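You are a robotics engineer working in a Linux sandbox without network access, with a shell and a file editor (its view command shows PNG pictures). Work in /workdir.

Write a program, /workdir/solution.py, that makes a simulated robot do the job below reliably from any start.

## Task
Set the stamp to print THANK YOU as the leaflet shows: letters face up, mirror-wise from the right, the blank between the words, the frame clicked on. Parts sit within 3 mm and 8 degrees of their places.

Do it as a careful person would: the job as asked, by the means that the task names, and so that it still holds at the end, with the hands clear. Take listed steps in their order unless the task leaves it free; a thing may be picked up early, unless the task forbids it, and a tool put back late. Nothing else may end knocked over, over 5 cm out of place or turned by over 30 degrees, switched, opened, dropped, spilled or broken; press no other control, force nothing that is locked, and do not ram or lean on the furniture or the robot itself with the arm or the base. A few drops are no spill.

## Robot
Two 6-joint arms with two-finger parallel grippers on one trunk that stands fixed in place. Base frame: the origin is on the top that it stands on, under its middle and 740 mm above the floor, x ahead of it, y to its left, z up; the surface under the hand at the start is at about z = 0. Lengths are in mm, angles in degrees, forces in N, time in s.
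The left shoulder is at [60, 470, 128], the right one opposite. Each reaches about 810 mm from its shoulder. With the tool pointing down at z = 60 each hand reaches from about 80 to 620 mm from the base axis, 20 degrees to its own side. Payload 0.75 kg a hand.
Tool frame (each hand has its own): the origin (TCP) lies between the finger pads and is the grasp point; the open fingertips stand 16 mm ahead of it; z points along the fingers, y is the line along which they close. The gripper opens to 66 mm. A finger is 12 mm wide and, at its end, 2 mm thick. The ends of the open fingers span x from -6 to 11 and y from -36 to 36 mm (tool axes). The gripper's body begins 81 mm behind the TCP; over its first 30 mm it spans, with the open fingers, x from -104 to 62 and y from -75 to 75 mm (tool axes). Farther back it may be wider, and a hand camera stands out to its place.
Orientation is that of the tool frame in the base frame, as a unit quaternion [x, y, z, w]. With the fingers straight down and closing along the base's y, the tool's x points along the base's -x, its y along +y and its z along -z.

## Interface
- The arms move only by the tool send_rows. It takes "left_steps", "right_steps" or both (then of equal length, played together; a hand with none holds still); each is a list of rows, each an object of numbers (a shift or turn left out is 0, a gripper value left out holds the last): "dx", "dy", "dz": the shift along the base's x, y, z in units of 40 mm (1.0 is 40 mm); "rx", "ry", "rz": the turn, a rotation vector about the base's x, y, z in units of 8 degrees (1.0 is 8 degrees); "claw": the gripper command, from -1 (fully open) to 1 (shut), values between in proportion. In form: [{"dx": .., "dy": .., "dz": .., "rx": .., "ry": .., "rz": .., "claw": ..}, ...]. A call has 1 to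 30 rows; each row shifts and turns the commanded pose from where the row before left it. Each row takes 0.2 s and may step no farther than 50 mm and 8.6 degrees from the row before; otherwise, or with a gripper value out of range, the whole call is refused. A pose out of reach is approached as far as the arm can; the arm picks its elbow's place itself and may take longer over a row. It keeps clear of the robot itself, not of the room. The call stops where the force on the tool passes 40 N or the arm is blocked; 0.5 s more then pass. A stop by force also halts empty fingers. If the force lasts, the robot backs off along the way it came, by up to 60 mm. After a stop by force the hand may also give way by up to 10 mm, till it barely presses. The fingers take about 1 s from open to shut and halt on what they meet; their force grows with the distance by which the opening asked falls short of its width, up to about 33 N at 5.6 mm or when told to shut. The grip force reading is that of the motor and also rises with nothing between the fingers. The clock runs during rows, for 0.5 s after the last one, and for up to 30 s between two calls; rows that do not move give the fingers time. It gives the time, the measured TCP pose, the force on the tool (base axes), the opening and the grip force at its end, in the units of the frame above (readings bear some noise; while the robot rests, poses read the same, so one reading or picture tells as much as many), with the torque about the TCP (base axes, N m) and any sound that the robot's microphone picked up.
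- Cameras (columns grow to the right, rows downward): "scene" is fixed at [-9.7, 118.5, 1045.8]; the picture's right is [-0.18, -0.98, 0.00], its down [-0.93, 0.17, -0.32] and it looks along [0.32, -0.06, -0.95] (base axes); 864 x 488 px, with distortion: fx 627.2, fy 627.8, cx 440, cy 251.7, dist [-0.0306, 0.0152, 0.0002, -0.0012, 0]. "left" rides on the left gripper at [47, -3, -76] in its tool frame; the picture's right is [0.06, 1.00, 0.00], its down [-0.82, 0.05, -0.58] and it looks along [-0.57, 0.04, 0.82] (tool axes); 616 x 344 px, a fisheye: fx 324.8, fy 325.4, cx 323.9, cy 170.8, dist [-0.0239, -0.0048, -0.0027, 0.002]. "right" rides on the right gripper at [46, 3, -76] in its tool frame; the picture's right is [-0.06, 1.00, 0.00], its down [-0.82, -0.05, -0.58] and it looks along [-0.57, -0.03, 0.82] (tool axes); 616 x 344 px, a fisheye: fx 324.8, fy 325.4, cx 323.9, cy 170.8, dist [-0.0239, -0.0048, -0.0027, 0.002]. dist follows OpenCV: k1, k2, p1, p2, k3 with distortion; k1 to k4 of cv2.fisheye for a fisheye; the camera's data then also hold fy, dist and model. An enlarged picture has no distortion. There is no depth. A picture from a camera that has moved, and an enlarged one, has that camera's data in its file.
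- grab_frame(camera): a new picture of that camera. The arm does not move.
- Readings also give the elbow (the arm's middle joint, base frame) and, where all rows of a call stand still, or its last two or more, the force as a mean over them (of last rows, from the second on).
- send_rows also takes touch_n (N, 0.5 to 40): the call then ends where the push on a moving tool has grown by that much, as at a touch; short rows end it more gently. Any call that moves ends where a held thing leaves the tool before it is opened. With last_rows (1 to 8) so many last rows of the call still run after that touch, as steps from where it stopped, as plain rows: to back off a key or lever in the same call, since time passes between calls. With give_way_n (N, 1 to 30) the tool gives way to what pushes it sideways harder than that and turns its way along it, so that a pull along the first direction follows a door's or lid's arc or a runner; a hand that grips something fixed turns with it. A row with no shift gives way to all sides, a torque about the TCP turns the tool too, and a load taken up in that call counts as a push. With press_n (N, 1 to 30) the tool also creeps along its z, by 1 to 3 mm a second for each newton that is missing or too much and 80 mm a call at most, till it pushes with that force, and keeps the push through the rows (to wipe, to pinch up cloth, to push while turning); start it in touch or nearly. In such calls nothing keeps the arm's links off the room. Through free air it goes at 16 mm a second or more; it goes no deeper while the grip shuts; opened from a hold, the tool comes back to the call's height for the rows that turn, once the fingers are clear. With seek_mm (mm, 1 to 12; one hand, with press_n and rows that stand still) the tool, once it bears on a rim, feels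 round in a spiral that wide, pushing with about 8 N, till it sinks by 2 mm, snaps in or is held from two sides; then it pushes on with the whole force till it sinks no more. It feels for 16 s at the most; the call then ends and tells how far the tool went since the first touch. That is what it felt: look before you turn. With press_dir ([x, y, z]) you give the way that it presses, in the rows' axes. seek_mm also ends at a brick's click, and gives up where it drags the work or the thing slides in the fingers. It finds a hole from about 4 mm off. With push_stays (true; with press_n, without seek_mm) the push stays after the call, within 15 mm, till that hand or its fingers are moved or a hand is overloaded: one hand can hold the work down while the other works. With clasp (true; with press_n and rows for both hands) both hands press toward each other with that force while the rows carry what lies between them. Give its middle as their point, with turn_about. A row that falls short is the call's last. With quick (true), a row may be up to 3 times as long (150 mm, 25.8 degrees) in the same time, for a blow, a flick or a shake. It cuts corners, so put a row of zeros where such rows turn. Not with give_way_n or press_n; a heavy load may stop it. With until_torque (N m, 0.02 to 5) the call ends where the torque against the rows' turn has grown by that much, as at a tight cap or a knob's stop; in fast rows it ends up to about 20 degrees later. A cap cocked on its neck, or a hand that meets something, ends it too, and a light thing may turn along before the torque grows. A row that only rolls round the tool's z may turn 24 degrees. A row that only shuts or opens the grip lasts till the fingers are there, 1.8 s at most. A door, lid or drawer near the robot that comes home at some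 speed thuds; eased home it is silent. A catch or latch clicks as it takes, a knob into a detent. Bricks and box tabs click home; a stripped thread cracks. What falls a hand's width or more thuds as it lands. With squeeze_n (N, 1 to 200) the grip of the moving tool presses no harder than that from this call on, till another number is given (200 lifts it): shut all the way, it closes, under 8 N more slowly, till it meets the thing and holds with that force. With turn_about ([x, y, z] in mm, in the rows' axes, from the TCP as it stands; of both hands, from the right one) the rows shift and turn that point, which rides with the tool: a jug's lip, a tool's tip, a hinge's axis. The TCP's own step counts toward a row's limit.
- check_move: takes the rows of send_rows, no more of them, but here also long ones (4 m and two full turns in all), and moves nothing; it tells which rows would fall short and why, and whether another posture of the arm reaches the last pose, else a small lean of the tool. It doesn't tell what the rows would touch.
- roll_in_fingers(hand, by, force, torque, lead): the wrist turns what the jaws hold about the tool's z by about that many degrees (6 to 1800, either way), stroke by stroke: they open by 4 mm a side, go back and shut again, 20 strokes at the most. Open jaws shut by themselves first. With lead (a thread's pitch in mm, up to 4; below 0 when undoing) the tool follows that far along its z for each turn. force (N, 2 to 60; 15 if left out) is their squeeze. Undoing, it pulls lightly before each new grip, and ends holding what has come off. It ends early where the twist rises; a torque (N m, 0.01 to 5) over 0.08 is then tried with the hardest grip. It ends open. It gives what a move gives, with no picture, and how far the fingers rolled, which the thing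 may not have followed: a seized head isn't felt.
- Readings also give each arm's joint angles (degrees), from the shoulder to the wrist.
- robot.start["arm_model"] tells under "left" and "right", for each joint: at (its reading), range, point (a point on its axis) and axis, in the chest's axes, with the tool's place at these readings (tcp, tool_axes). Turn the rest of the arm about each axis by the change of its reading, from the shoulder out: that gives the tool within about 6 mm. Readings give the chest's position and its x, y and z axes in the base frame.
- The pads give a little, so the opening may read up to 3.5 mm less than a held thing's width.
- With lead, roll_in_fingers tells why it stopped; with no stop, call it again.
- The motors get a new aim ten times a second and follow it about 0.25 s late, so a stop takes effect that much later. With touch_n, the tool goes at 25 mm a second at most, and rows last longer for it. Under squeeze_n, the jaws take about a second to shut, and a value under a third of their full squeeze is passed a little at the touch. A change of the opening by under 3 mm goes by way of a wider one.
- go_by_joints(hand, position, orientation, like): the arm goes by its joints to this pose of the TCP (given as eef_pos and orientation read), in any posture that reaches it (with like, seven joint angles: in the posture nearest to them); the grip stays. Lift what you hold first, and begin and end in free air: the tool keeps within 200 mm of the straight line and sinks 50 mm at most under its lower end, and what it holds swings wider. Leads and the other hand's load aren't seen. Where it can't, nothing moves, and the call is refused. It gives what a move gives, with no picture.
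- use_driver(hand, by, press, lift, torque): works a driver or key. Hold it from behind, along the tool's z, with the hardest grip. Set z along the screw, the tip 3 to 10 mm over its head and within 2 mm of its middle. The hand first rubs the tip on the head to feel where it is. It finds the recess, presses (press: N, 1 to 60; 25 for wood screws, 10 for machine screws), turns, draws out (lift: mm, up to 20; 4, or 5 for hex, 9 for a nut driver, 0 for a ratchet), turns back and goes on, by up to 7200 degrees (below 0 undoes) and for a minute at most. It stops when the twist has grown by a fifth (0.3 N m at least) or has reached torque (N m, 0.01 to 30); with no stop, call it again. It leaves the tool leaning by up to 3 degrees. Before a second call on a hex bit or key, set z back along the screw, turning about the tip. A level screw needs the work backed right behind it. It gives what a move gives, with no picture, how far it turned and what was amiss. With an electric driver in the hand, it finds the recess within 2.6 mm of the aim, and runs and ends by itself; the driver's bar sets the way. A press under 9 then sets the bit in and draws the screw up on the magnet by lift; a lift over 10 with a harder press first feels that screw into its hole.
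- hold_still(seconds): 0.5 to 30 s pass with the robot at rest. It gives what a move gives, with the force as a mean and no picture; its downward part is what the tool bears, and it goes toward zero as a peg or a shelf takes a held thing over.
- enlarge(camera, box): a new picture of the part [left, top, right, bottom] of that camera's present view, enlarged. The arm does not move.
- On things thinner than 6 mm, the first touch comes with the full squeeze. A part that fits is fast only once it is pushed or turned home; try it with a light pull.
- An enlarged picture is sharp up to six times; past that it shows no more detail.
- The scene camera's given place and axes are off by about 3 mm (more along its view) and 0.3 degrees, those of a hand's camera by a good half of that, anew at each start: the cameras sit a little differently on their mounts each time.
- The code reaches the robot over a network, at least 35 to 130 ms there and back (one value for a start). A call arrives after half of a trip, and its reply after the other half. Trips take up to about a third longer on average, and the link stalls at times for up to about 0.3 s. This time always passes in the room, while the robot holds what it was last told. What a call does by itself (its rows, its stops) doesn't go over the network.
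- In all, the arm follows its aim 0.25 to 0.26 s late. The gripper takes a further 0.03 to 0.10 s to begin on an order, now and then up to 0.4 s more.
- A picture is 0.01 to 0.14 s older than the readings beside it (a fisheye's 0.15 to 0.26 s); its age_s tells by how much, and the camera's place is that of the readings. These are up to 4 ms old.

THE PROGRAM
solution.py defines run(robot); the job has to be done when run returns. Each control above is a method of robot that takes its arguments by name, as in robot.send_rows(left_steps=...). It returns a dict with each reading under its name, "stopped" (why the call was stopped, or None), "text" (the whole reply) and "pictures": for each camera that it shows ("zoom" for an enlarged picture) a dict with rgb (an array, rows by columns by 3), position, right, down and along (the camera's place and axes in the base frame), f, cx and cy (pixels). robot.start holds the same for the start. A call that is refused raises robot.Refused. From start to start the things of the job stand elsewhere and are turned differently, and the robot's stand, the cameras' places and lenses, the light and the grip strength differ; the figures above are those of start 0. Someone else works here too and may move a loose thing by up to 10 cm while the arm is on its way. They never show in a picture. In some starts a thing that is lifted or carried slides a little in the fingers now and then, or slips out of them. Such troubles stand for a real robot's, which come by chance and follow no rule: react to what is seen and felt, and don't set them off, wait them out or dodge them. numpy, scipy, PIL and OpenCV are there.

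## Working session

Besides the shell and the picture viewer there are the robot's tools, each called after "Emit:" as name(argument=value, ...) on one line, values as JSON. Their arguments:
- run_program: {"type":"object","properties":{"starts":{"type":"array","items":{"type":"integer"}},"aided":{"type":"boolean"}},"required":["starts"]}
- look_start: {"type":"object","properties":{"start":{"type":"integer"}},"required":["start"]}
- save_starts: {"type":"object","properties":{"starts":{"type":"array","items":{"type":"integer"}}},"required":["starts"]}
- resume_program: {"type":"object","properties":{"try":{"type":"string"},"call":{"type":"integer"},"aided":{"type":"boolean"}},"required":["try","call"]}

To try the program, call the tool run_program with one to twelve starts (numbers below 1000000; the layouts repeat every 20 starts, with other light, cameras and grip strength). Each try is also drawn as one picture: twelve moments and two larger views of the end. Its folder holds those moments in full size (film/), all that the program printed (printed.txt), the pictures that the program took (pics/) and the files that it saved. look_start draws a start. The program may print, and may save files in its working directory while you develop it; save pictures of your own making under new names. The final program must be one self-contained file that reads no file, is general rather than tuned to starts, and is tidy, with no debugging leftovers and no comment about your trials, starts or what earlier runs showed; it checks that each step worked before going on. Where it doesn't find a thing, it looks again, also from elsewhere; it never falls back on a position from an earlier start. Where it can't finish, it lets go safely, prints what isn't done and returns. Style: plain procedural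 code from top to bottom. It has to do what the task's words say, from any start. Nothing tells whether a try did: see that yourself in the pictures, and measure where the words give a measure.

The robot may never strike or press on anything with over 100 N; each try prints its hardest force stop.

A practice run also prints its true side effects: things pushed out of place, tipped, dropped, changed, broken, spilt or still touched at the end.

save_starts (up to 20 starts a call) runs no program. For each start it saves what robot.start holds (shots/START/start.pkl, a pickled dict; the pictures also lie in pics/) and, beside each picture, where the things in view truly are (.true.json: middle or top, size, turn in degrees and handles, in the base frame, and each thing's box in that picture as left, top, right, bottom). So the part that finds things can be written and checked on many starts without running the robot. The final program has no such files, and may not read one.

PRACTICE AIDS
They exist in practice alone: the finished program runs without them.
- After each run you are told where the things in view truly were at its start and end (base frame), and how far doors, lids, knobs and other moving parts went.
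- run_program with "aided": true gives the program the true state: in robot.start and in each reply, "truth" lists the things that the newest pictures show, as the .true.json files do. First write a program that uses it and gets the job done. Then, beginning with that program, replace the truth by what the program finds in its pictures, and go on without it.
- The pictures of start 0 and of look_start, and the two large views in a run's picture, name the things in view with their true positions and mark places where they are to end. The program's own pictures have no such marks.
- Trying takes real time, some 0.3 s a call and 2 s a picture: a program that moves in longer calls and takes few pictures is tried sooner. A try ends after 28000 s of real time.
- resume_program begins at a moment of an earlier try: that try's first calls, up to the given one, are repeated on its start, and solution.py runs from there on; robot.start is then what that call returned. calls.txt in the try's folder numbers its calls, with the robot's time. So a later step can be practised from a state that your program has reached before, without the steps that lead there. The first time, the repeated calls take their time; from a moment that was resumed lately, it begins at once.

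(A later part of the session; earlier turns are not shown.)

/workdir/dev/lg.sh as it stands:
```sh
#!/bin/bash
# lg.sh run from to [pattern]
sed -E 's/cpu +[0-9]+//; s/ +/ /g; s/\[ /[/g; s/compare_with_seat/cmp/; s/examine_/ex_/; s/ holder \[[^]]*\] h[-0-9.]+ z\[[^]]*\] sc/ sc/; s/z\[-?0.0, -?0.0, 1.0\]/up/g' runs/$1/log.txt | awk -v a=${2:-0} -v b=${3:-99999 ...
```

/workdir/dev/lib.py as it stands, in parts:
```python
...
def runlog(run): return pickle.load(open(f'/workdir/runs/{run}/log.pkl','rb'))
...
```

```bash
cd /workdir; f(){ echo "== $1"; bash dev/lg.sh 013_start$1 $2 $3 | sed -E 's/[0-9.]+s \]/]/; s/= //' | cut -c1-130; }; grep -n "insert False" runs/013_start3[279]/log.txt | cut -c1-60; grep "confirm_seat" runs/013_start29/log.txt | cut -c1-100; f 32 72 110
```

```text
runs/013_start32/log.txt:90:[ 94  170.1s cpu   55]   = inser
runs/013_start37/log.txt:163:[188  340.1s cpu   92]   = inse
runs/013_start39/log.txt:203:[238  538.8s cpu  182]   = inse
[ 43   94.1s cpu   51]   = confirm_seat [ 0.5 -0.2  0.3  0.2 -0.1 -0. ] seated ('T',) sc [0.94, 0.94
[ 61  121.0s cpu   53]   = confirm_seat [-2.9  0.3  7.6  0.8  2.   0.3] seated ('T',) sc [0.79, 0.79
[ 83  163.2s cpu   57]   = confirm_seat [-0.1 -0.3  0.  -0.   0.3 -0.3] seated ('T', 'H', 'A') sc [0
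[105  196.2s cpu   60]   = confirm_seat [ 0.2  0.3 -0.2 -0.  -0.3 -0.3] seated ('T', 'H', 'A', 'N') 
[121  223.9s cpu   63]   = confirm_seat [-0.  -0.4  0.1 -0.   0.3 -0. ] seated ('T', 'H', 'A', 'N', 
[146  267.3s cpu   67]   = confirm_seat [-0.4  0.8  5.2  0.6  0.4  0.1] seated ('T', 'H', 'A', 'N', 
[189  370.4s cpu   92]   = confirm_seat [-0.5  0.  -0.8 -0.2 -0.3  0.2] seated ('T', 'H', 'A', 'N', 
[218  418.7s cpu   97]   = confirm_seat [ 0.5 -0.1  0.1  0.1 -0.2  0.1] seated ('T', 'H', 'A', 'N', 
[241  453.3s cpu  102]   = confirm_seat [ 0.4  0.2  0.2  0.4 -0.3  0.1] seated ('T', 'H', 'A', 'N', 
[259  482.3s cpu  105]   = confirm_seat [ 0.4 -0.1  0.5  0.7 -0.6  0.2] seated ('T', 'H', 'A', 'N', 
[286  530.5s cpu  114]   = confirm_seat [-0.3 -0.1  2.3  0.3 -0.6  0.2] seated ('T', 'H', 'A', 'N', 
== 32
[72 ] cmp err [0.6 -1.7 16.3 0.2 -0.2 -0. ] held [-1.3 0.2 -0.7 -0.2 -0.1 -0.1] sc [0.8, 0.75, 0.75]
[73 ] approach [-0. 0.2 0.2]
[74 ] cmp err [0.7 -1.8 15.9 -0.2 0.2 -0. ] held [-1.3 0.2 -0.7 -0.2 -0. -0.1] sc [0.79, 0.75, 0.75]
[75 ] approach [0.4 -0. 0.5]
[76 ] cmp err [0.3 -2.1 16.7 0. 0.2 -0.1] held [-1.3 0.2 -0.5 -0.2 0.1 0. ] sc [0.79, 0.76, 0.76]
[77 ] approach [-0.2 0.4 -0.1]
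[78 ] cmp err [0.6 -1.7 16.5 -0.3 0.3 -0. ] held [-1.3 0.3 -0.5 -0.2 0. -0. ] sc [0.81, 0.76, 0.76]
[79 ] approach [0.3 -0.1 -0.2]
[80 ] cmp err [0.3 -2.2 16.1 -0. -0.1 -0.3] held [-1.4 0.3 -0.3 -0.3 0.1 -0.1] sc [0.78, 0.76, 0.76]
[81 ] approach [-0.4 -0.1 0. ]
[82 ] cmp err [1.3 -1.8 15.8 -0.3 -0.2 -0.2] held [-1.4 0.3 -0.4 -0.3 0.1 -0.1] sc [0.84, 0.73, 0.73]
[83 ] approach [0.2 0.4 0. ]
[84 ] cmp err [1.2 -2.4 15.6 0.1 0. -0.1] held [-1.4 0.3 -0.4 -0.3 0.1 -0.1] sc [0.82, 0.77, 0.77]
[85 ] approach [-0.3 0.6 0. ]
[86 ] cmp err [1. -2.2 16.6 -0.4 0.1 0.1] held [-1.3 0.3 -0.5 -0.2 0.1 -0.2] sc [0.83, 0.73, 0.73]
[87 ] approach [0. 0.4 -0.7]
[88 ] cmp err [0.8 -2.2 15.6 -0.2 0.3 -0.1] held [-1.4 0.3 -0.3 -0.3 0.2 -0.1] sc [0.8, 0.76, 0.76]
[89 ] approach [0.5 0.5 -0.4]
[90 ] cmp err [0.6 -2.6 15.8 0. -0.1 -0.1] held [-1.4 0.3 -0.3 -0.3 0.2 -0.2] sc [0.79, 0.76, 0.76]
[91 ] approach [-0. 0.5 0.2]
[92 ] cmp err [0.9 -2.2 17. -0.4 -0. -0.3] held [-1.4 0.2 -0.4 -0.2 0.2 0. ] sc [0.82, 0.74, 0.74]
[93 ] approach [0.2 -0.2 0.2]
[94 ] cmp err [0.4 -1.9 16.2 -0.2 -0. 0. ] held [-1.4 0.2 -0.4 -0.2 0.1 -0. ] sc [0.79, 0.74, 0.74]
[94 ] insert False
[94 ] set_aside 
[94 ] set_down [422.8 173.3 9. ] h-60.0 up
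[96 ] approach [1.9 0.8 -0.6]
[98 ] approach [0.9 -0.1 0.1]
[100 ] move_on H [422.8 173.3 9. ] h-60.0 up cl1.00 sc1.18
[100 ] plan_move left cost 10 seat True grip [-3. 0. 32.2] h-0.0 z[0.0, 0.0, -1.0] tool [421.3 175.9 41.2] h-60.0 z[0.0, 0.0, -1.0
[102 ] approach [-0.5 0.1 1.1]
[103 ] ex_block H [423.4 174.2 8.9] h-60.0 up cl1.00 sc1.14 bias [1.1 0.9 -1.3 -2. 1.4 0. ]
[104 ] approach [0.4 -0.4 0.3]
[105 ] grasp True open 13.9 held [-0.5 -0.1 0.3 0.2 0.1 0.3]
[107 ] approach [-1.1 0.8 0.4]
[108 ] cmp W err [3.8 -2.6 39.6 0.2 -0.9 0.6] held [0.9 0.1 0.2 0.1 1.2 -0.7] sc [0.88, 0.76, 0.76]
[109 ] approach [-0.4 0.5 0.2]
[110 ] cmp err [1.5 0.2 16.3 -1.4 -0.1 0. ] held [0.9 0.1 0.3 0. 1.3 -0.9] sc [0.69, 0.69, 0.69]
```

```bash
cd /workdir; awk '/^\[ 6[0-9]|^\[ 7[0-9]|^\[ 8[0-9]|^\[ 9[0-4]/' runs/013_start32/log.txt | grep -E "compare|plan_move" | sed -E 's/.*err/err/; s/held \[[^]]*\]//; s/ +/ /g' | cut -c1-200; cd dev; python - <<'E'
from lib import *
st,log,states=runlog('013_start32')
for n in range(63,95):
    nm,kw,r=log[n-1]
    if nm=='send_rows':
        h=[k for k in kw if 'steps' in k][0][:-6]; print(n,h,len(kw[h+'_steps']),r[h+'_eef_pos'],r[h+'_joint angles'],r[h+'_wrist_force'],[t['centre'] for t in r.get('truth') or [] if 'letter h b' in t['name']])
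    else: print('   ',[(t['centre'],t['yaw'],t['tilt']) for t in r.get('truth') or [] if 'letter h' in t['name']])
E
```

```text
err [-0.9 -3.1 37.9 -0.4 -0.1 0.1] holder [163.9 -4.3 32.7] h132.2 z[-0.07, 0.01, 1.0] sc [0.87, 0.83, 0.83]
err [ 1.1 -2.1 16.8 0.1 -0.5 0. ] holder [163.7 -4.5 32.5] h132.1 z[-0.07, 0.01, 1.0] sc [0.83, 0.78, 0.78]
err [ 0.6 -1.5 16.2 -0.1 0.1 -0.3] holder [163.5 -4.5 32.5] h132.0 z[-0.08, 0.01, 1.0] sc [0.79, 0.74, 0.74]
err [ 0.6 -1.7 16.3 0.2 -0.2 -0. ] holder [163.8 -4.5 32.1] h132.1 z[-0.08, 0.01, 1.0] sc [0.8, 0.75, 0.75]
err [ 0.7 -1.8 15.9 -0.2 0.2 -0. ] holder [163.6 -4.6 32.6] h132.0 z[-0.07, 0.01, 1.0] sc [0.79, 0.75, 0.75]
err [ 0.3 -2.1 16.7 0. 0.2 -0.1] holder [163.7 -4.8 32.6] h132.1 z[-0.08, 0.01, 1.0] sc [0.79, 0.76, 0.76]
err [ 0.6 -1.7 16.5 -0.3 0.3 -0. ] holder [163.8 -4.4 32.3] h132.0 z[-0.07, 0.01, 1.0] sc [0.81, 0.76, 0.76]
err [ 0.3 -2.2 16.1 -0. -0.1 -0.3] holder [163.5 -3.7 31.6] h132.1 z[-0.07, 0.01, 1.0] sc [0.78, 0.76, 0.76]
err [ 1.3 -1.8 15.8 -0.3 -0.2 -0.2] holder [163.6 -3.8 31.6] h132.0 z[-0.08, 0.01, 1.0] sc [0.84, 0.73, 0.73]
err [ 1.2 -2.4 15.6 0.1 0. -0.1] holder [163.8 -4.6 32.7] h132.1 z[-0.08, 0.01, 1.0] sc [0.82, 0.77, 0.77]
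err [ 1. -2.2 16.6 -0.4 0.1 0.1] holder [163.7 -4.5 32.5] h132.0 z[-0.07, 0.01, 1.0] sc [0.83, 0.73, 0.73]
err [ 0.8 -2.2 15.6 -0.2 0.3 -0.1] holder [163.6 -4.5 32.5] h132.0 z[-0.07, 0.01, 1.0] sc [0.8, 0.76, 0.76]
err [ 0.6 -2.6 15.8 0. -0.1 -0.1] holder [163.7 -4.6 32.7] h132.1 z[-0.08, 0.01, 1.0] sc [0.79, 0.76, 0.76]
err [ 0.9 -2.2 17. -0.4 -0. -0.3] holder [163.7 -4.4 32.1] h132.1 z[-0.07, 0.01, 1.0] sc [0.82, 0.74, 0.74]
err [ 0.4 -1.9 16.2 -0.2 -0. 0. ] holder [163.9 -4.6 32.5] h132.0 z[-0.07, 0.01, 1.0] sc [0.79, 0.74, 0.74]
63 left 3 [304.4, 181.9, 41.0] [48.7, 12.7, 0.0, 111.1, 2.2, 55.0, 85.8] [1.4, -0.8, 4.3] [[306.0, 183.0, 23.0]]
64 left 30 [169.2, 76.2, 102.8] [75.2, 12.7, 0.0, 97.8, -1.4, 68.5, -84.0] [-0.5, 5.4, -1.3] [[178.0, 79.0, 85.0]]
65 left 15 [124.0, 39.9, 88.6] [82.6, 18.1, 0.0, 92.7, -2.4, 67.9, -142.5] [0.9, -2.0, 2.3] [[133.0, 40.0, 71.0]]
    [([177.0, 2.0, 22.0], 132.0, 4), ([133.0, 40.0, 71.0], 132.0, 4)]
67 left 7 [123.2, 41.0, 66.9] [82.5, 19.3, 0.0, 95.4, -2.1, 63.7, -142.4] [0.1, -0.7, 2.2] [[132.0, 41.0, 49.0]]
    [([177.0, 2.0, 22.0], 132.0, 4), ([132.0, 41.0, 49.0], 132.0, 4)]
69 left 7 [123.1, 40.5, 66.0] [82.9, 19.3, 0.0, 95.6, -2.9, 63.3, -142.1] [0.6, 0.1, 2.7] [[132.0, 40.0, 48.0]]
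    [([177.0, 2.0, 22.0], 132.0, 4), ([132.0, 41.0, 48.0], 132.0, 5)]
71 left 7 [123.4, 40.8, 65.5] [82.7, 19.2, 0.0, 95.8, -2.7, 63.0, -142.1] [-0.5, -0.1, 2.0] [[132.0, 41.0, 48.0]]
    [([177.0, 2.0, 22.0], 132.0, 4), ([132.0, 41.0, 48.0], 132.0, 4)]
73 left 7 [123.2, 40.9, 65.5] [82.9, 19.1, 0.0, 95.9, -3.0, 62.8, -141.9] [-0.9, 0.8, 3.0] [[132.0, 41.0, 48.0]]
    [([177.0, 2.0, 22.0], 132.0, 4), ([132.0, 41.0, 48.0], 132.0, 5)]
75 left 7 [123.6, 40.6, 66.5] [82.7, 19.1, 0.0, 95.8, -2.8, 63.0, -142.0] [0.2, -1.3, 1.8] [[132.0, 41.0, 49.0]]
    [([177.0, 2.0, 22.0], 132.0, 4), ([132.0, 41.0, 49.0], 132.0, 5)]
77 left 7 [123.1, 40.7, 66.1] [82.9, 19.1, 0.0, 95.9, -3.1, 62.9, -141.8] [-0.3, -1.3, 3.0] [[132.0, 41.0, 48.0]]
    [([177.0, 2.0, 22.0], 132.0, 4), ([132.0, 41.0, 48.0], 132.0, 5)]
79 left 7 [123.8, 40.7, 65.7] [82.6, 19.3, 0.0, 95.6, -2.7, 63.3, -142.5] [-0.3, -2.0, 2.5] [[132.0, 41.0, 48.0]]
    [([177.0, 2.0, 22.0], 132.0, 4), ([132.0, 41.0, 47.0], 132.0, 4)]
81 left 7 [122.8, 41.2, 65.4] [82.9, 19.4, 0.0, 95.5, -2.9, 63.5, -142.2] [-0.3, -1.2, 2.7] [[131.0, 41.0, 48.0]]
    [([177.0, 2.0, 22.0], 132.0, 4), ([132.0, 42.0, 47.0], 132.0, 5)]
83 left 7 [123.5, 41.6, 65.3] [82.7, 19.1, 0.0, 96.0, -2.7, 62.9, -142.2] [0.1, -0.9, 2.9] [[132.0, 41.0, 48.0]]
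    [([177.0, 2.0, 22.0], 132.0, 4), ([132.0, 42.0, 48.0], 132.0, 4)]
85 left 7 [123.1, 41.1, 66.3] [82.9, 19.2, 0.0, 95.7, -3.1, 63.3, -141.8] [0.3, -1.3, 2.2] [[132.0, 41.0, 49.0]]
    [([177.0, 2.0, 22.0], 132.0, 4), ([132.0, 41.0, 49.0], 132.0, 5)]
87 left 7 [123.4, 41.1, 65.4] [82.8, 19.2, 0.0, 95.8, -3.0, 63.0, -142.1] [0.2, -0.4, 2.6] [[132.0, 41.0, 48.0]]
    [([177.0, 2.0, 22.0], 132.0, 4), ([132.0, 41.0, 48.0], 132.0, 5)]
89 left 7 [123.8, 41.0, 65.8] [82.6, 19.3, 0.0, 95.5, -2.7, 63.4, -142.3] [-0.3, -1.4, 2.1] [[133.0, 41.0, 48.0]]
    [([177.0, 2.0, 22.0], 132.0, 4), ([133.0, 41.0, 48.0], 132.0, 4)]
91 left 7 [123.3, 40.9, 66.6] [82.8, 19.3, 0.0, 95.4, -2.9, 63.7, -142.2] [-0.7, -1.2, 1.6] [[132.0, 41.0, 49.0]]
    [([177.0, 2.0, 22.0], 132.0, 4), ([132.0, 41.0, 49.0], 132.0, 5)]
93 left 7 [123.5, 40.4, 66.0] [82.7, 19.4, 0.0, 95.4, -2.8, 63.4, -142.1] [-0.3, -0.8, 1.4] [[132.0, 41.0, 48.0]]
    [([177.0, 2.0, 22.0], 132.0, 4), ([132.0, 41.0, 48.0], 132.0, 5)]
```

```bash
cd /workdir; ls; ls dev dev/src; wc -l dev/src/*; cat dev/src/10_base.py dev/src/20_models.py
```

```text
dev
pics
runs
shots
solution.py
start0
v
dev:
a1.py
a2.py
a3.py
a4.py
a5.py
a6.py
a7.py
a8.py
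b1.py
b2.py
b3.py
b4.py
build.py
c1.py
c2.py
c3.py
c4.py
c5.py
c6.py
c7.py
c8.py
c9.py
close_012_start25.pkl
close_012_start27.pkl
core.py
core_v2.py
d1.py
d2.py
d3.py
d4.py
d5.py
devlib.py
dimfit.py
e1.py
ed.py
exp_base.py
f1.py
f2.py
f3.py
f4.py
f5.py
g1.py
g2.py
g3.py
g4.py
g5.py
g6.py
g7.py
g8.py
g9.py
glyph.py
glyphs.pkl
h1.py
h2.py
h3.py
h4.py
hcases.pkl
hold_013_start28.pkl
hold_013_start30.pkl
hold_013_start32.pkl
hold_013_start33.pkl
hold_013_start34.pkl
hold_013_start35.pkl
hold_013_start36.pkl
hold_013_start38.pkl
i1.py
i2.py
i3.py
i4.py
j1.py
j2.py
j3.py
jd.py
k1.py
k2.py
k3.py
k4.py
k5.py
k6.py
k7.py
k8.py
kin.py
lg.sh
lib.py
looks.pkl
looks2.pkl
replay.py
sheet.py
src
src_v1
src_v2
src_v3
src_v4
src_v5
stats.py
trace.py
util.py
vis0.py
x1.py
x2.py
x3.py
x4.py
x5.py

dev/src:
10_base.py
20_models.py
30_vision.py
40_motion.py
45_plan.py
50_survey.py
70_job.py
   64 dev/src/10_base.py
  219 dev/src/20_models.py
  226 dev/src/30_vision.py
  310 dev/src/40_motion.py
  222 dev/src/45_plan.py
  302 dev/src/50_survey.py
  469 dev/src/70_job.py
 1812 total
"""Set the stamp to THANK YOU and click the frame on.

Lengths are in mm and angles in degrees. A pose is a 4 x 4 matrix in the base frame.
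"""
from functools import cache
from itertools import product
from types import SimpleNamespace as Record

import cv2
import numpy as np
from numpy.lib.stride_tricks import sliding_window_view
from scipy.spatial.transform import Rotation

EX, EY, EZ = np.eye(3)
inv = np.linalg.inv
norm = np.linalg.norm


# ---------------------------------------------------------------- poses

def pose(place=(0, 0, 0), axes=np.eye(3)):
    T = np.eye(4)
    T[:3, :3], T[:3, 3] = axes, place
    return T


def turn(vector):
    return cv2.Rodrigues(np.radians(np.array(vector, float)))[0]


def spin(vector):
    return pose(axes=turn(vector))


def apply(T, points):
    return np.asarray(points) @ T[:3, :3].T + T[:3, 3]


def difference(A, B):
    """The shift and the rotation vector that take pose B to pose A."""
    rotation = Rotation.from_matrix(A[:3, :3] @ B[:3, :3].T)
    return np.r_[A[:3, 3] - B[:3, 3], rotation.as_rotvec(degrees=True)]


def moved(T, step):
    return pose(T[:3, 3] + step[:3], turn(step[3:]) @ T[:3, :3])


def raised(T, height):
    return pose(height * EZ) @ T


def angle(a, b):
    return np.degrees(np.arctan2(norm(np.cross(a, b)), np.dot(a, b)))


def heading(T):
    return np.degrees(np.arctan2(T[1, 0], T[0, 0]))


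def corners(low, high):
    return np.array(list(product(*zip(low, high))), float)


# ---------------------------------------------------------------- shapes of the parts
# A block's origin is the middle of its foot's underside; its y is the letter's "up".
# The holder's origin is the middle of the pocket row on its top; the label lies toward -y.
# The origins of the frame and of the board are the middles of their tops.
# The leaflet's origin is the middle of its page's lower edge; its y runs up the page.

WORD = ["T", "H", "A", "N", "K", "blank", "Y", "O", "U"]
PARTS = WORD + ["frame"]
SPARES = {"S", "L", "E"}
SYMMETRIC = {"N", "O", "blank", "frame", None}
PITCH = 18.8
POCKET_DEPTH = 12.0
HOLDER_HEIGHT = 26.0
BOARD_HEIGHT = 9.0
LETTER_HEIGHT = 29.3
FRAME_THICKNESS = 6.0
PIN_X, PIN_HEIGHT = 95.2, 6.0
BATTEN_HEIGHT = 8.0
BLOCK_MIDDLE = np.array([0, 0, 14.0])
BLOCK_CORNERS = np.vstack([corners((-7.2, -10.4, 0), (7.2, 10.4, 11.6)), corners((-6.9, -7.4, 26), (6.9, 7.4, 28.1)),
                           corners((-4, -5, 29), (4, 5, LETTER_HEIGHT))])
RESTING_TILTS = 0 * EX, 90 * EY, -90 * EY, 101 * EX, -101 * EX, 180 * EX
FRAME_CORNERS = corners((-104, -20, -FRAME_THICKNESS), (104, 20, 0))
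HOLDER_UNDERSIDE = np.array(list(product(range(-105, 106, 15), (-40, 24), [-HOLDER_HEIGHT])), float)
BOARD_BOX = (-310, -120, -BOARD_HEIGHT), (310, 120, 0)


def mirrored(half):
    return half + [(-x, y) for x, y in half[::-1] if x]


def oval(a, b, y=0, start=0, stop=360, count=16):
    t = np.radians(np.linspace(start, stop, count, endpoint=stop - start != 360))
    c, s = np.cos(t), np.sin(t)
    return list(zip(a * np.sign(c) * abs(c) ** .9, y + b * np.sign(s) * abs(s) ** .9))


# Outlines of the mirrored type, as seen from above.
GLYPHS = {
    "T": [mirrored([(4.16, 5.58), (4.16, 3.79), (1.01, 3.79), (1.01, -5.58)])],
    "H": [mirrored([(2.16, 1.2), (2.16, 5.58), (4.19, 5.58), (4.19, -5.58), (2.16, -5.58), (2.16, -.77)])],
    "A": [mirrored([(1.23, 5.58), (4.79, -5.58), (2.77, -5.58), (1.9, -2.73)]),
          [(0, 3.93), (1.39, -.95), (-1.39, -.95)]],
    "N": [[(4.18, 5.58), (1.8, 5.58), (-2.41, -2.96), (-2.41, 5.58), (-4.18, 5.58), (-4.18, -5.58),
           (-1.8, -5.58), (2.41, 2.96), (2.41, -5.58), (4.18, -5.58)]],
    "K": [[(4.57, 5.58), (2.52, 5.58), (2.52, .56), (-1.9, 5.58), (-4.26, 5.58), (-.05, .87),
           (-4.57, -5.58), (-2.21, -5.58), (1.34, -.43), (2.52, -1.48), (2.52, -5.58), (4.57, -5.58)]],
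    "Y": [mirrored([(0, .87), (2.34, 5.58), (4.5, 5.58), (1.03, -1.02), (1.03, -5.58)])],
    "O": [oval(4.95, 5.61, count=20), oval(2.84, 3.79)],
    "U": [[(-4.26, 5.58)] + oval(4.28, 4.39, -1.22, 180, 360, 9) + [(4.26, 5.58), (2.23, 5.58)]
          + oval(2.23, 2.55, -1.17, 360, 180, 7) + [(-2.23, 5.58)]],
    "S": [[(-4.01, 2.96), (-2.98, 4.79), (-1.54, 5.46), (0, 5.61), (1.75, 5.36), (3.18, 4.39), (3.85, 2.65), (3.29, .92),
           (1.85, -.2), (-1.34, -1.17), (-2.26, -2.14), (-1.85, -3.37), (0, -3.83), (1.64, -3.42), (2.36, -2.24),
           (4.26, -2.55), (3.29, -4.49), (1.85, -5.36), (0, -5.61), (-2.05, -5.3), (-3.59, -4.18), (-4.28, -2.35),
           (-3.7, -.51), (-2.05, .61), (1.03, 1.48), (1.85, 2.55), (1.44, 3.57), (0, 3.98), (-1.44, 3.62), (-2.11, 2.65)]],
    "L": [[(3.62, 5.58), (1.54, 5.58), (1.54, -3.75), (-3.62, -3.75), (-3.62, -5.58), (3.62, -5.58)]],
    "E": [[(4.06, 5.58), (-3.7, 5.58), (-3.7, 3.77), (1.95, 3.77), (1.95, .97), (-3.29, .97), (-3.29, -.84),
           (1.95, -.84), (1.95, -3.75), (-4.06, -3.75), (-4.06, -5.58), (4.06, -5.58)]],
}


def edge(a, b, face1=EZ, face2=EZ, radius=0, spacing=1.5, weight=1):
    """Points along an edge. Columns: place, direction, the two face normals, radius, weight."""
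    a, b = np.array(a, float), np.array(b, float)
    length = norm(b - a)
    along = (b - a) / length
    trim = min(radius + .4, length / 4)
    count = max(1, round((length - 2 * trim) / spacing))
    steps = trim + (length - 2 * trim) * (np.arange(count) + .5) / count
    points = a + steps[:, None] * along - radius * (face1 + face2)
    rest = np.r_[along, face1, face2, radius, weight * min(1, length / spacing)]
    return np.hstack([points, np.tile(rest, (count, 1))])


def polygon_edges(points, z, **style):
    return [edge((*a, z), (*b, z), **style) for a, b in zip(points, points[1:] + points[:1])]


def rectangle_edges(x0, x1, y0, y1, z, **style):
    return polygon_edges([(x0, y0), (x1, y0), (x1, y1), (x0, y1)], z, **style)


def box_edges(low, high, top=True, bottom=True, **style):
    ends, edges = np.array([low, high], float), []
    for k, si, sj in product(range(3), (0, 1), (0, 1)):
        i, j = (k + 1) % 3, (k + 2) % 3
        a, b = ends.copy()
        a[[i, j]] = b[[i, j]] = ends[si, i], ends[sj, j]
        if k == 2 or (top if a[2] == high[2] else bottom):
            edges.append(edge(a, b, np.eye(3)[i] * (2 * si - 1), np.eye(3)[j] * (2 * sj - 1), **style))
    return edges


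def shape(edges, boxes=(), border=None):
    """A part: its edges, the boxes that it fills, and for a large one pairs of points across its border."""
    return Record(edges=np.vstack(edges), border=border,
                  boxes=[(np.add(low, shrink), np.subtract(high, shrink)) for low, high, shrink in boxes])


def border(half, band, tone, middle=(0, 0)):
    """Points just inside and outside a rectangle, and the mix of red, green and blue that is higher inside."""
    ring = np.vstack(rectangle_edges(-1, 1, -1, 1, 0, spacing=.08))[:, :3]
    inside, outside = (ring * [*np.add(half, offset), 0] + [*middle, 0] for offset in (-band, 2 * band))
    return Record(inside=inside, outside=outside, tone=tone, least=0)


def holder_ends():
    """Where the holder's teal gives way to the label, to a pin or to the ground: all that its pockets don't repeat."""
    pairs = [((65, y, -19), (58, y, -17.6)) for y in range(-38, -25, 2)]
    pairs += [((100, y, 0), (113, y, z)) for y, z in product((-15, -8, 8, 15), (0, -HOLDER_HEIGHT))]
    pairs += [((100, y, -19), (114, y, -HOLDER_HEIGHT)) for y in (-37, -31)]
    pairs += [((PIN_X + x, y, 0), (PIN_X + x / 5, y / 12, PIN_HEIGHT)) for x, y in product((-4, 4), (-9, 9))]
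    inside, outside = np.vstack([pairs, np.multiply(pairs, (-1, 1, 1))]).transpose(1, 0, 2)
    return Record(inside=inside, outside=outside, tone=(-2, 1, 1), least=.45)


@cache
def block_shape(letter):
    """A block; with the letter None, one whose letter is not known."""
    foot, head = ((-7.15, -10.6, 0), (7.15, 10.6, 11.65)), ((-7.2, -7.52, 11.65), (7.2, 7.52, 26.3))
    pad = (-6.88, -7.36, 26.3), (6.88, 7.36, 28.15)
    edges = box_edges(*foot, radius=1.3) + box_edges(*head, top=letter == "blank", bottom=False, radius=.95)
    edges += [edge((-6.5, 7.52 * s, 11.65), (6.5, 7.52 * s, 11.65), s * EY, EZ) for s in (1, -1)]
    boxes = [(*foot, .55), ((*head[0][:2], 0), head[1], .4)]
    if letter != "blank":
        edges += box_edges(*pad, bottom=False)
        for out, across in ((EX, EY), (-EX, EY), (EY, EX), (-EY, EX)):
            middle, half = out * pad[1] + pad[0][2] * EZ, across * pad[1]
            edges.append(edge(middle - half, middle + half, out, out))
        boxes.append(((*pad[0][:2], 25), pad[1], .05))
    for outline in GLYPHS.get(letter, []):
        edges += polygon_edges(outline, LETTER_HEIGHT)
    return shape(edges, boxes)


def seat(name):
    """The pose of a part in the holder: the word's first letter is on the right."""
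    return pose((0, 0, FRAME_THICKNESS) if name == "frame" else ((4 - WORD.index(name)) * PITCH, 0, -POCKET_DEPTH))


@cache
def holder_shape(seated=()):
    """The holder, with the parts of these names in their seats."""
    body, plate = ((-104, -20, -17.6), (104, 20, 0)), ((-108.4, -42.1, -HOLDER_HEIGHT), (108.4, 26, -19))
    edges = box_edges(*body, bottom=False, spacing=4) + box_edges(*plate, radius=2, spacing=6, weight=.4)
    edges += rectangle_edges(-60.1, 60.1, -39.5, -22.4, -17.6, spacing=3)
    boxes = [(*body, .1), (*plate, .7)]
    for x in PITCH * np.arange(-4, 5):
        edges += rectangle_edges(x - 7.92, x + 7.92, -11.49, 11.49, 0, spacing=3)
    for name in seated:
        part, place = shape_of(name), seat(name)[:3, 3]
        lowest, weight = {"frame": (-1, 1), "blank": (25, .4)}.get(name, (28, .4))
        edges.append(part.edges[part.edges[:, 2] > lowest] * np.r_[np.ones(13), weight] + np.r_[place, np.zeros(11)])
        boxes += [(low + place, high + place, 0) for low, high in part.boxes]
    return shape(edges, boxes, holder_ends())


@cache
def frame_shape():
    edges = box_edges((-104, -20, -FRAME_THICKNESS), (104, 20, 0), spacing=4)
    edges += rectangle_edges(-83.5, 83.5, -8.5, 8.5, 0, spacing=4)
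    boxes = []
    for s in (1, -1):
        edges += rectangle_edges(-82.2, 82.2, 14.5 * s - 1, 14.5 * s + 1, 0, spacing=6)
        edges += polygon_edges([(PIN_X * s + x, y) for x, y in oval(3.55, 3.55, count=12)], 0)
        boxes.append(((-104, 14.25 * s - 5.75, -FRAME_THICKNESS), (104, 14.25 * s + 5.75, 0), .1))
        boxes.append(((93.75 * s - 10.25, -20, -FRAME_THICKNESS), (93.75 * s + 10.25, 20, 0), .1))
    return shape(edges, boxes, border((104, 20), 3, (0, 0, 1)))


@cache
def board_shape():
    edges = []
    for s, z in product((1, -1), (0, -BOARD_HEIGHT)):
        edges += [edge((-310, 120 * s, z), (310, 120 * s, z), EY * s, EY * s if z else EZ, spacing=10),
                  edge((310 * s, -120, z), (310 * s, 120, z), EX * s, EX * s if z else EZ, spacing=4)]
    battens = [((x - 5, y - 29, 0), (x + 5, y + 29, BATTEN_HEIGHT), 0) for x, y in product((-59, 59), (-45, 45))]
    return shape(edges, battens, border(BOARD_BOX[1][:2], 10, (-1, 0, 1)))


@cache
def leaflet_shape():
    edges = rectangle_edges(-210, 210, 0, 305, 0, spacing=6) + rectangle_edges(55, 196, 53, 97, 0, spacing=6)
    rules = (-201, 142, 201, 142), (-100, 8, -100, 274), (51, 8, 51, 142), (0, 142, 0, 274), (100, 142, 100, 274)
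    edges += [edge((x0, y0, 0), (x1, y1, 0), spacing=12) for x0, y0, x1, y1 in rules]
    return shape(edges, [((-210, 0, -4), (210, 305, 0), .5)], border((210, 152), 4, (0, 0, 1), (0, 152)))


def shape_of(name):
    return frame_shape() if name == "frame" else block_shape(name)


def corners_of(name):
    return FRAME_CORNERS if name == "frame" else BLOCK_CORNERS


@cache
def hand_points(opening):
    """Points of the hand in the tool's frame, each with the gap that it has to keep."""
    points = [(3 + across * (5 + .22 * back), side * (opening / 2 + out * (2 + .24 * back + .003 * back ** 2)),
               16 - back, .07 * back)
              for back, across, side, out in product((0, 4, 8, 13, 19, 26, 34, 43, 53, 64), (-1, 0, 1), (1, -1), (0, 1))]
    rail, wrist_body = ((-22, -76, -100), (28, 76, -77)), ((-34, -34, -230), (34, 34, -100))
    camera, housing = ((30, -16, -100), (58, 16, -77)), ((-108, -26, -140), (-34, 26, -100))
    for low, high in (rail, wrist_body, camera, housing):
        axes = [np.linspace(a, b, (b - a) // 18 + 2) for a, b in zip(low, high)]
        points += [(*point, 7) for point in product(*axes)]
    return np.array(points)


def fingers_shape(opening):
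    """The fingers' outline as the hand camera sees it, in the tool's frame."""
    edges = []
    for s in (1, -1):
        inner, outer = s * opening / 2, s * (opening / 2 + 2)
        edges += [edge((-1.8, inner, 16), (-8.4, inner + .3 * s, -20), -EZ, -EZ),
                  edge((8.05, outer, 16), (17.15, outer + 8.75 * s, -20), EX, EX),
                  edge((-1.8, inner, 16), (8.05, inner, 16), -EZ, -EZ, spacing=.5)]
    return shape(edges)
```

```bash
cd /workdir; cat dev/src/30_vision.py
```

```text
# ---------------------------------------------------------------- fitting shapes to pictures

# How far a fit may shift along and turn about the base's x, y and z.
FREE = 10, 10, 10, 5, 5, 10
RESTING = 10, 10, .02, .02, .02, 10
LOOSE = 10, 10, 5, 20, 20, 20
PADDING = 130


def make_view(picture):
    axes = np.array([picture["right"], picture["down"], picture["along"]]).T
    return Record(camera=pose(picture["position"], Rotation.from_matrix(axes).as_matrix()),
                  image=picture["rgb"].astype(np.float32), blurred={}, maps={},
                  focal=picture["f"], centre=np.array([picture["cx"], picture["cy"]]),
                  masked=np.zeros(picture["rgb"].shape[:2], np.uint8), covers=[])


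def project(view, points):
    local = (np.asarray(points) - view.camera[:3, 3]) @ view.camera[:3, :3]
    return view.focal * local[..., :2] / np.maximum(local[..., 2:], 1) + view.centre


def back_project(view, pixel, z):
    ray = view.camera[:3, :3] @ np.r_[(pixel - view.centre) / view.focal, 1]
    return view.camera[:3, 3] + ray * (z - view.camera[2, 3]) / ray[2]


def pixels_per_mm(view, point):
    return view.focal / max(1, (point - view.camera[:3, 3]) @ view.camera[:3, 2])


def in_sight(view, points):
    """Which points lie in the picture, clear of the fingers and of the parts that cover them."""
    pixels = project(view, points)
    seen = ((pixels > 3) & (pixels < np.array(view.masked.shape[::-1]) - 4)).all(1)
    seen[seen] = view.masked[tuple(pixels[seen].astype(int).T[::-1])] == 0
    for part, T in view.covers:
        seen &= ~hidden(part, apply(inv(T), points), apply(inv(T), view.camera[:3, 3]))
    return seen


def masking(view, solids):
    """The view with these convex solids, each given by its corners, left out."""
    masked = view.masked.copy()
    for points in solids:
        ahead = apply(inv(view.camera), points)[:, 2] > 20
        if ahead.any():
            outline = cv2.convexHull(project(view, points[ahead]).astype(np.int32))
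            cv2.fillConvexPoly(masked, outline, 1)
            cv2.polylines(masked, [outline], True, 1, 3)
    return Record(**{**vars(view), "masked": masked, "maps": {}, "covers": []})


def solids_of(part, T):
    return [apply(T, corners(*box)) for box in part.boxes]


def hidden(part, points, eye):
    rays = eye - points + 1e-9
    behind = np.zeros(len(points), bool)
    for low, high in part.boxes:
        a, b = (low - points) / rays, (high - points) / rays
        behind |= np.maximum(np.minimum(a, b).max(1), 0) < np.minimum(np.maximum(a, b).min(1), 1)
    return behind


def visible_edges(view, part, T):
    """Where the part's edges should show: points, pixels, normals in the picture and weights."""
    eye = apply(inv(T), view.camera[:3, 3])
    place, along, face1, face2, radius, weight = np.split(part.edges, [3, 6, 9, 12, 13], axis=1)
    sight = (eye - place) / norm(eye - place, axis=1, keepdims=True)
    facing = np.sort([(face1 * sight).sum(1), (face2 * sight).sum(1)], axis=0)
    side = np.cross(along, sight)
    side *= np.sign((side * (face1 + face2)).sum(1, keepdims=True)) / (norm(side, axis=1, keepdims=True) + 1e-9)
    crease = facing[0] > .03
    local = place + radius * np.where(crease[:, None], (face1 + face2) * .707, side)
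    keep = (facing[1] > .03) & ~(crease & (facing[0] < .12)) & ~hidden(part, local, eye)
    points = apply(T, local[keep])
    pixels = project(view, points)
    tangent = project(view, points + .1 * along[keep] @ T[:3, :3].T) - pixels
    normals = tangent[:, ::-1] * [1, -1] / (norm(tangent, axis=1, keepdims=True) + 1e-9)
    return points, pixels, normals, weight[keep, 0]


def sample(image, pixels):
    pixels = pixels.astype(np.float32)
    return cv2.remap(image, pixels[..., 0], pixels[..., 1], cv2.INTER_LINEAR, borderMode=cv2.BORDER_REPLICATE)


def stress_colour(change):
    grey = change.mean(-1, keepdims=True)
    return (grey + 2 * (change - grey)) / np.sqrt(3)


def nearest_edges(view, pixels, normals, spread, scale):
    """For each pixel, how far along its normal the likeliest edge lies, and how distinct that is."""
    step = max(.7, spread / 4)
    reach = int(np.ceil(2.5 * spread / step))
    level = round(2 * np.log2(step)) if step > 1.2 else 0
    if level not in view.blurred:
        view.blurred[level] = cv2.GaussianBlur(view.image, (0, 0), .55 * 2 ** (level / 2)) if level else view.image
    offsets = np.arange(-reach - 1, reach + 2) * step
    line = pixels[:, None] + normals[:, None] * offsets[:, None]
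    aside = normals[:, None, ::-1] * [1, -1] * scale
    colours = np.mean([sample(view.blurred[level], line + k * aside) for k in (-.5, -.25, 0, .25, .5)], axis=0)
    slope = norm(stress_colour(colours[:, 2:] - colours[:, :-2]), axis=2) / (colours.mean((1, 2))[:, None] + 25)
    clarity = slope ** 2 / (slope ** 2 + .05 ** 2)
    before, middle, after = slope[:, :-2], slope[:, 1:-1], slope[:, 2:]
    offsets = offsets[2:-2]
    appeal = clarity[:, 1:-1] * middle ** .25 * (middle >= before) * (middle > after)
    appeal *= np.exp(-.5 * (offsets / spread) ** 2)
    best = np.arange(len(pixels)), appeal.argmax(1)
    bend = np.minimum(before[best] - 2 * middle[best] + after[best], -1e-6)
    fraction = np.clip(.5 * (before[best] - after[best]) / bend, -.5, .5)
    return offsets[best[1]] + step * fraction, clarity[:, 1:-1][best] * (appeal[best] > 0)


def fit(view, part, start, slack=FREE, first_spread=1.5):
    """Move a pose till the part's edges lie on the picture's. The score is the share of edges found."""
    T, prior = start, np.diag(1 / np.square(slack, dtype=float))
    eye, axes = view.camera[:3, 3], view.camera[:3, :3]
    for spread in np.geomspace(first_spread, .15, 7):
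        points, pixels, normals, weights = visible_edges(view, part, T)
        seen = in_sight(view, points)
        if seen.sum() < 15:
            return Record(pose=start, score=0, share=0, evidence=0)
        points, pixels, normals, weights = points[seen], pixels[seen], normals[seen], weights[seen]
        scale = pixels_per_mm(view, points.mean(0))
        spread = max(1, spread * scale)
        offsets, clarity = nearest_edges(view, pixels, normals, spread, scale)
        local = (points - eye) @ axes
        pull = np.c_[normals, -(normals * local[:, :2]).sum(1) / local[:, 2]] * view.focal / local[:, 2:] @ axes.T
        slopes = np.c_[pull, np.radians(np.cross(points - T[:3, 3], pull))]
        back, errors = difference(start, T), offsets
        for width in spread * np.array([1, 1, .5, .5, .5]):
            trust = weights * clarity / (1 + (errors / width) ** 2) ** 2 / (2 * spread ** 2)
            step = np.linalg.solve(slopes.T * trust @ slopes + prior, slopes.T @ (trust * offsets) + prior @ back)
            errors = offsets - slopes @ step
        T = moved(T, step)
    found = clarity * np.exp(-.5 * (errors / max(1, .15 * scale)) ** 2)
    return Record(pose=T, score=found @ weights / weights.sum(), share=seen.mean(), evidence=(found - .4) @ weights)


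def edge_maps(view, zoom):
    """For each of twelve directions, how much each pixel of the shrunk picture looks like such an edge."""
    if zoom not in view.maps:
        small = cv2.resize(view.image, None, fx=zoom, fy=zoom, interpolation=cv2.INTER_AREA)
        small = cv2.GaussianBlur(small, (0, 0), .6)
        light = cv2.blur(small.mean(2), (7, 7))[..., None] + 25
        dx, dy = (stress_colour(cv2.Sobel(small, -1, *order) / 4 / light) for order in ((1, 0), (0, 1)))
        power = (dx * dx + dy * dy).sum(2)
        strength = power / (power + .08 ** 2) * (cv2.dilate(cv2.resize(view.masked, small.shape[1::-1]), None) == 0)
        double = np.arctan2(2 * (dx * dy).sum(2), (dx * dx - dy * dy).sum(2))
        maps = [cv2.GaussianBlur(strength * (np.cos(off) + np.cos(2 * off)) / 2, (0, 0), .7)
                for off in (double - k * np.pi / 6 for k in range(12))]
        view.maps[zoom] = np.pad(np.float32(maps), ((0, 0), (PADDING, PADDING), (PADDING, PADDING)))
    return view.maps[zoom]


def slide_search(view, part, guesses, reach, detail=1.6, peaks=1):
    """Slide each guess up to reach mm over the picture, seen at detail px a mm; gives (score, pose), best first."""
    middle = np.mean([apply(T, part.edges[:, :3].mean(0)) for T in guesses], axis=0)
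    scale = pixels_per_mm(view, middle)
    zoom = 2 ** (np.clip(round(3 * np.log2(detail / scale)), -15, 0) / 3)
    margin = min(int(reach * zoom * scale) + 2, PADDING // 2)
    windows = sliding_window_view(edge_maps(view, zoom), (2 * margin + 1,) * 2, axis=(1, 2))
    sparse = Record(edges=part.edges[::len(part.edges) // 400 + 1], boxes=part.boxes)
    found = []
    for T in guesses:
        _, pixels, normals, weights = visible_edges(view, sparse, T)
        cells = np.round((pixels + .5) * zoom - .5).astype(int) + PADDING - margin
        near = ((cells >= 0) & (cells < windows.shape[2:0:-1])).all(1)
        if near.sum() < 15:
            continue
        directions = np.round(np.arctan2(normals[near, 1], normals[near, 0]) * 12 / np.pi).astype(int) % 12
        scores = np.tensordot(np.float32(weights[near] / weights.sum()),
                              windows[directions, cells[near, 1], cells[near, 0]], 1)
        for _ in range(peaks):
            _, score, _, cell = cv2.minMaxLoc(scores)
            place = back_project(view, project(view, middle) + (np.array(cell) - margin) / zoom, middle[2])
            found.append((score, pose(place - middle) @ T))
            cv2.circle(scores, cell, 6, -1, -1)
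    return sorted(found, key=lambda hit: -hit[0])


def merit(found):
    return found.score * min(1, .5 + found.share)


def locate(view, part, guesses, reach, slack=FREE, tries=4, peaks=1, detail=1.6):
    """The best fit of the part near any of the guesses."""
    starts = slide_search(view, part, guesses, reach, detail, peaks)[:tries]
    fits = [fit(view, part, T, slack, 2.4 / detail) for _, T in starts]
    return max(fits, key=merit, default=Record(pose=guesses[0], score=0, share=0, evidence=0))


@cache
def stencil_of(letter, yaw):
    """The letter, dark on light, at five pixels a mm."""
    outlines = [np.int32(16 * (20 * (line @ turn(yaw * EZ)[:2, :2].T) + 117.5)) for line in GLYPHS[letter]]
    fine = cv2.fillPoly(np.ones((236, 236), np.float32), outlines, 0, 8, 4)
    return cv2.resize(fine, (59, 59), interpolation=cv2.INTER_AREA)


def read_letter(view, T):
    """The letter on a block at this pose, the pose with that letter's "up", and how clear the reading is."""
    sight = apply(inv(T), view.camera[:3, 3]) - LETTER_HEIGHT * EZ
    sight /= norm(sight)
    x, y = np.meshgrid(*[np.arange(-37, 38) / 5] * 2)
    face = apply(T, np.dstack([x, y, np.full(x.shape, LETTER_HEIGHT)]))
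    if sight[2] < .25 or in_sight(view, face[10:-10:5, 10:-10:5].reshape(-1, 3)).mean() < .9:
        return None, T, 0
    sharpness = pixels_per_mm(view, T[:3, 3]) * sight[2]
    patch = sample(view.image, project(view, face))[..., 0]
    dark, light = np.percentile(patch[16:-16, 16:-16], (8, 92))
    if dark > .72 * light:
        return "blank", T, min(1, sharpness / 3)
    patch = np.minimum(patch, np.percentile(patch[16:-16, 16:-16], 65) if sharpness > 2.5 else 255).astype(np.float32)
    ranking = []
    for letter, yaw in product(GLYPHS, range(0, 360, 90 if T[2, 2] > .9 else 180)):
        stencil = cv2.GaussianBlur(stencil_of(letter, yaw), (0, 0), .8 + 3 / sharpness)
        ranking.append((cv2.matchTemplate(patch, stencil, cv2.TM_CCOEFF_NORMED).max(), letter, yaw))
    likeness, letter, yaw = max(ranking)
    rival = max(other for other, name, _ in ranking if name != letter)
    clarity = float(np.clip(min((likeness - .5) / .3, (likeness - rival) / .08, sharpness / 1.5), 0, 1))
    return (letter, T @ spin(yaw * EZ), clarity) if clarity > .15 else (None, T, 0)
```

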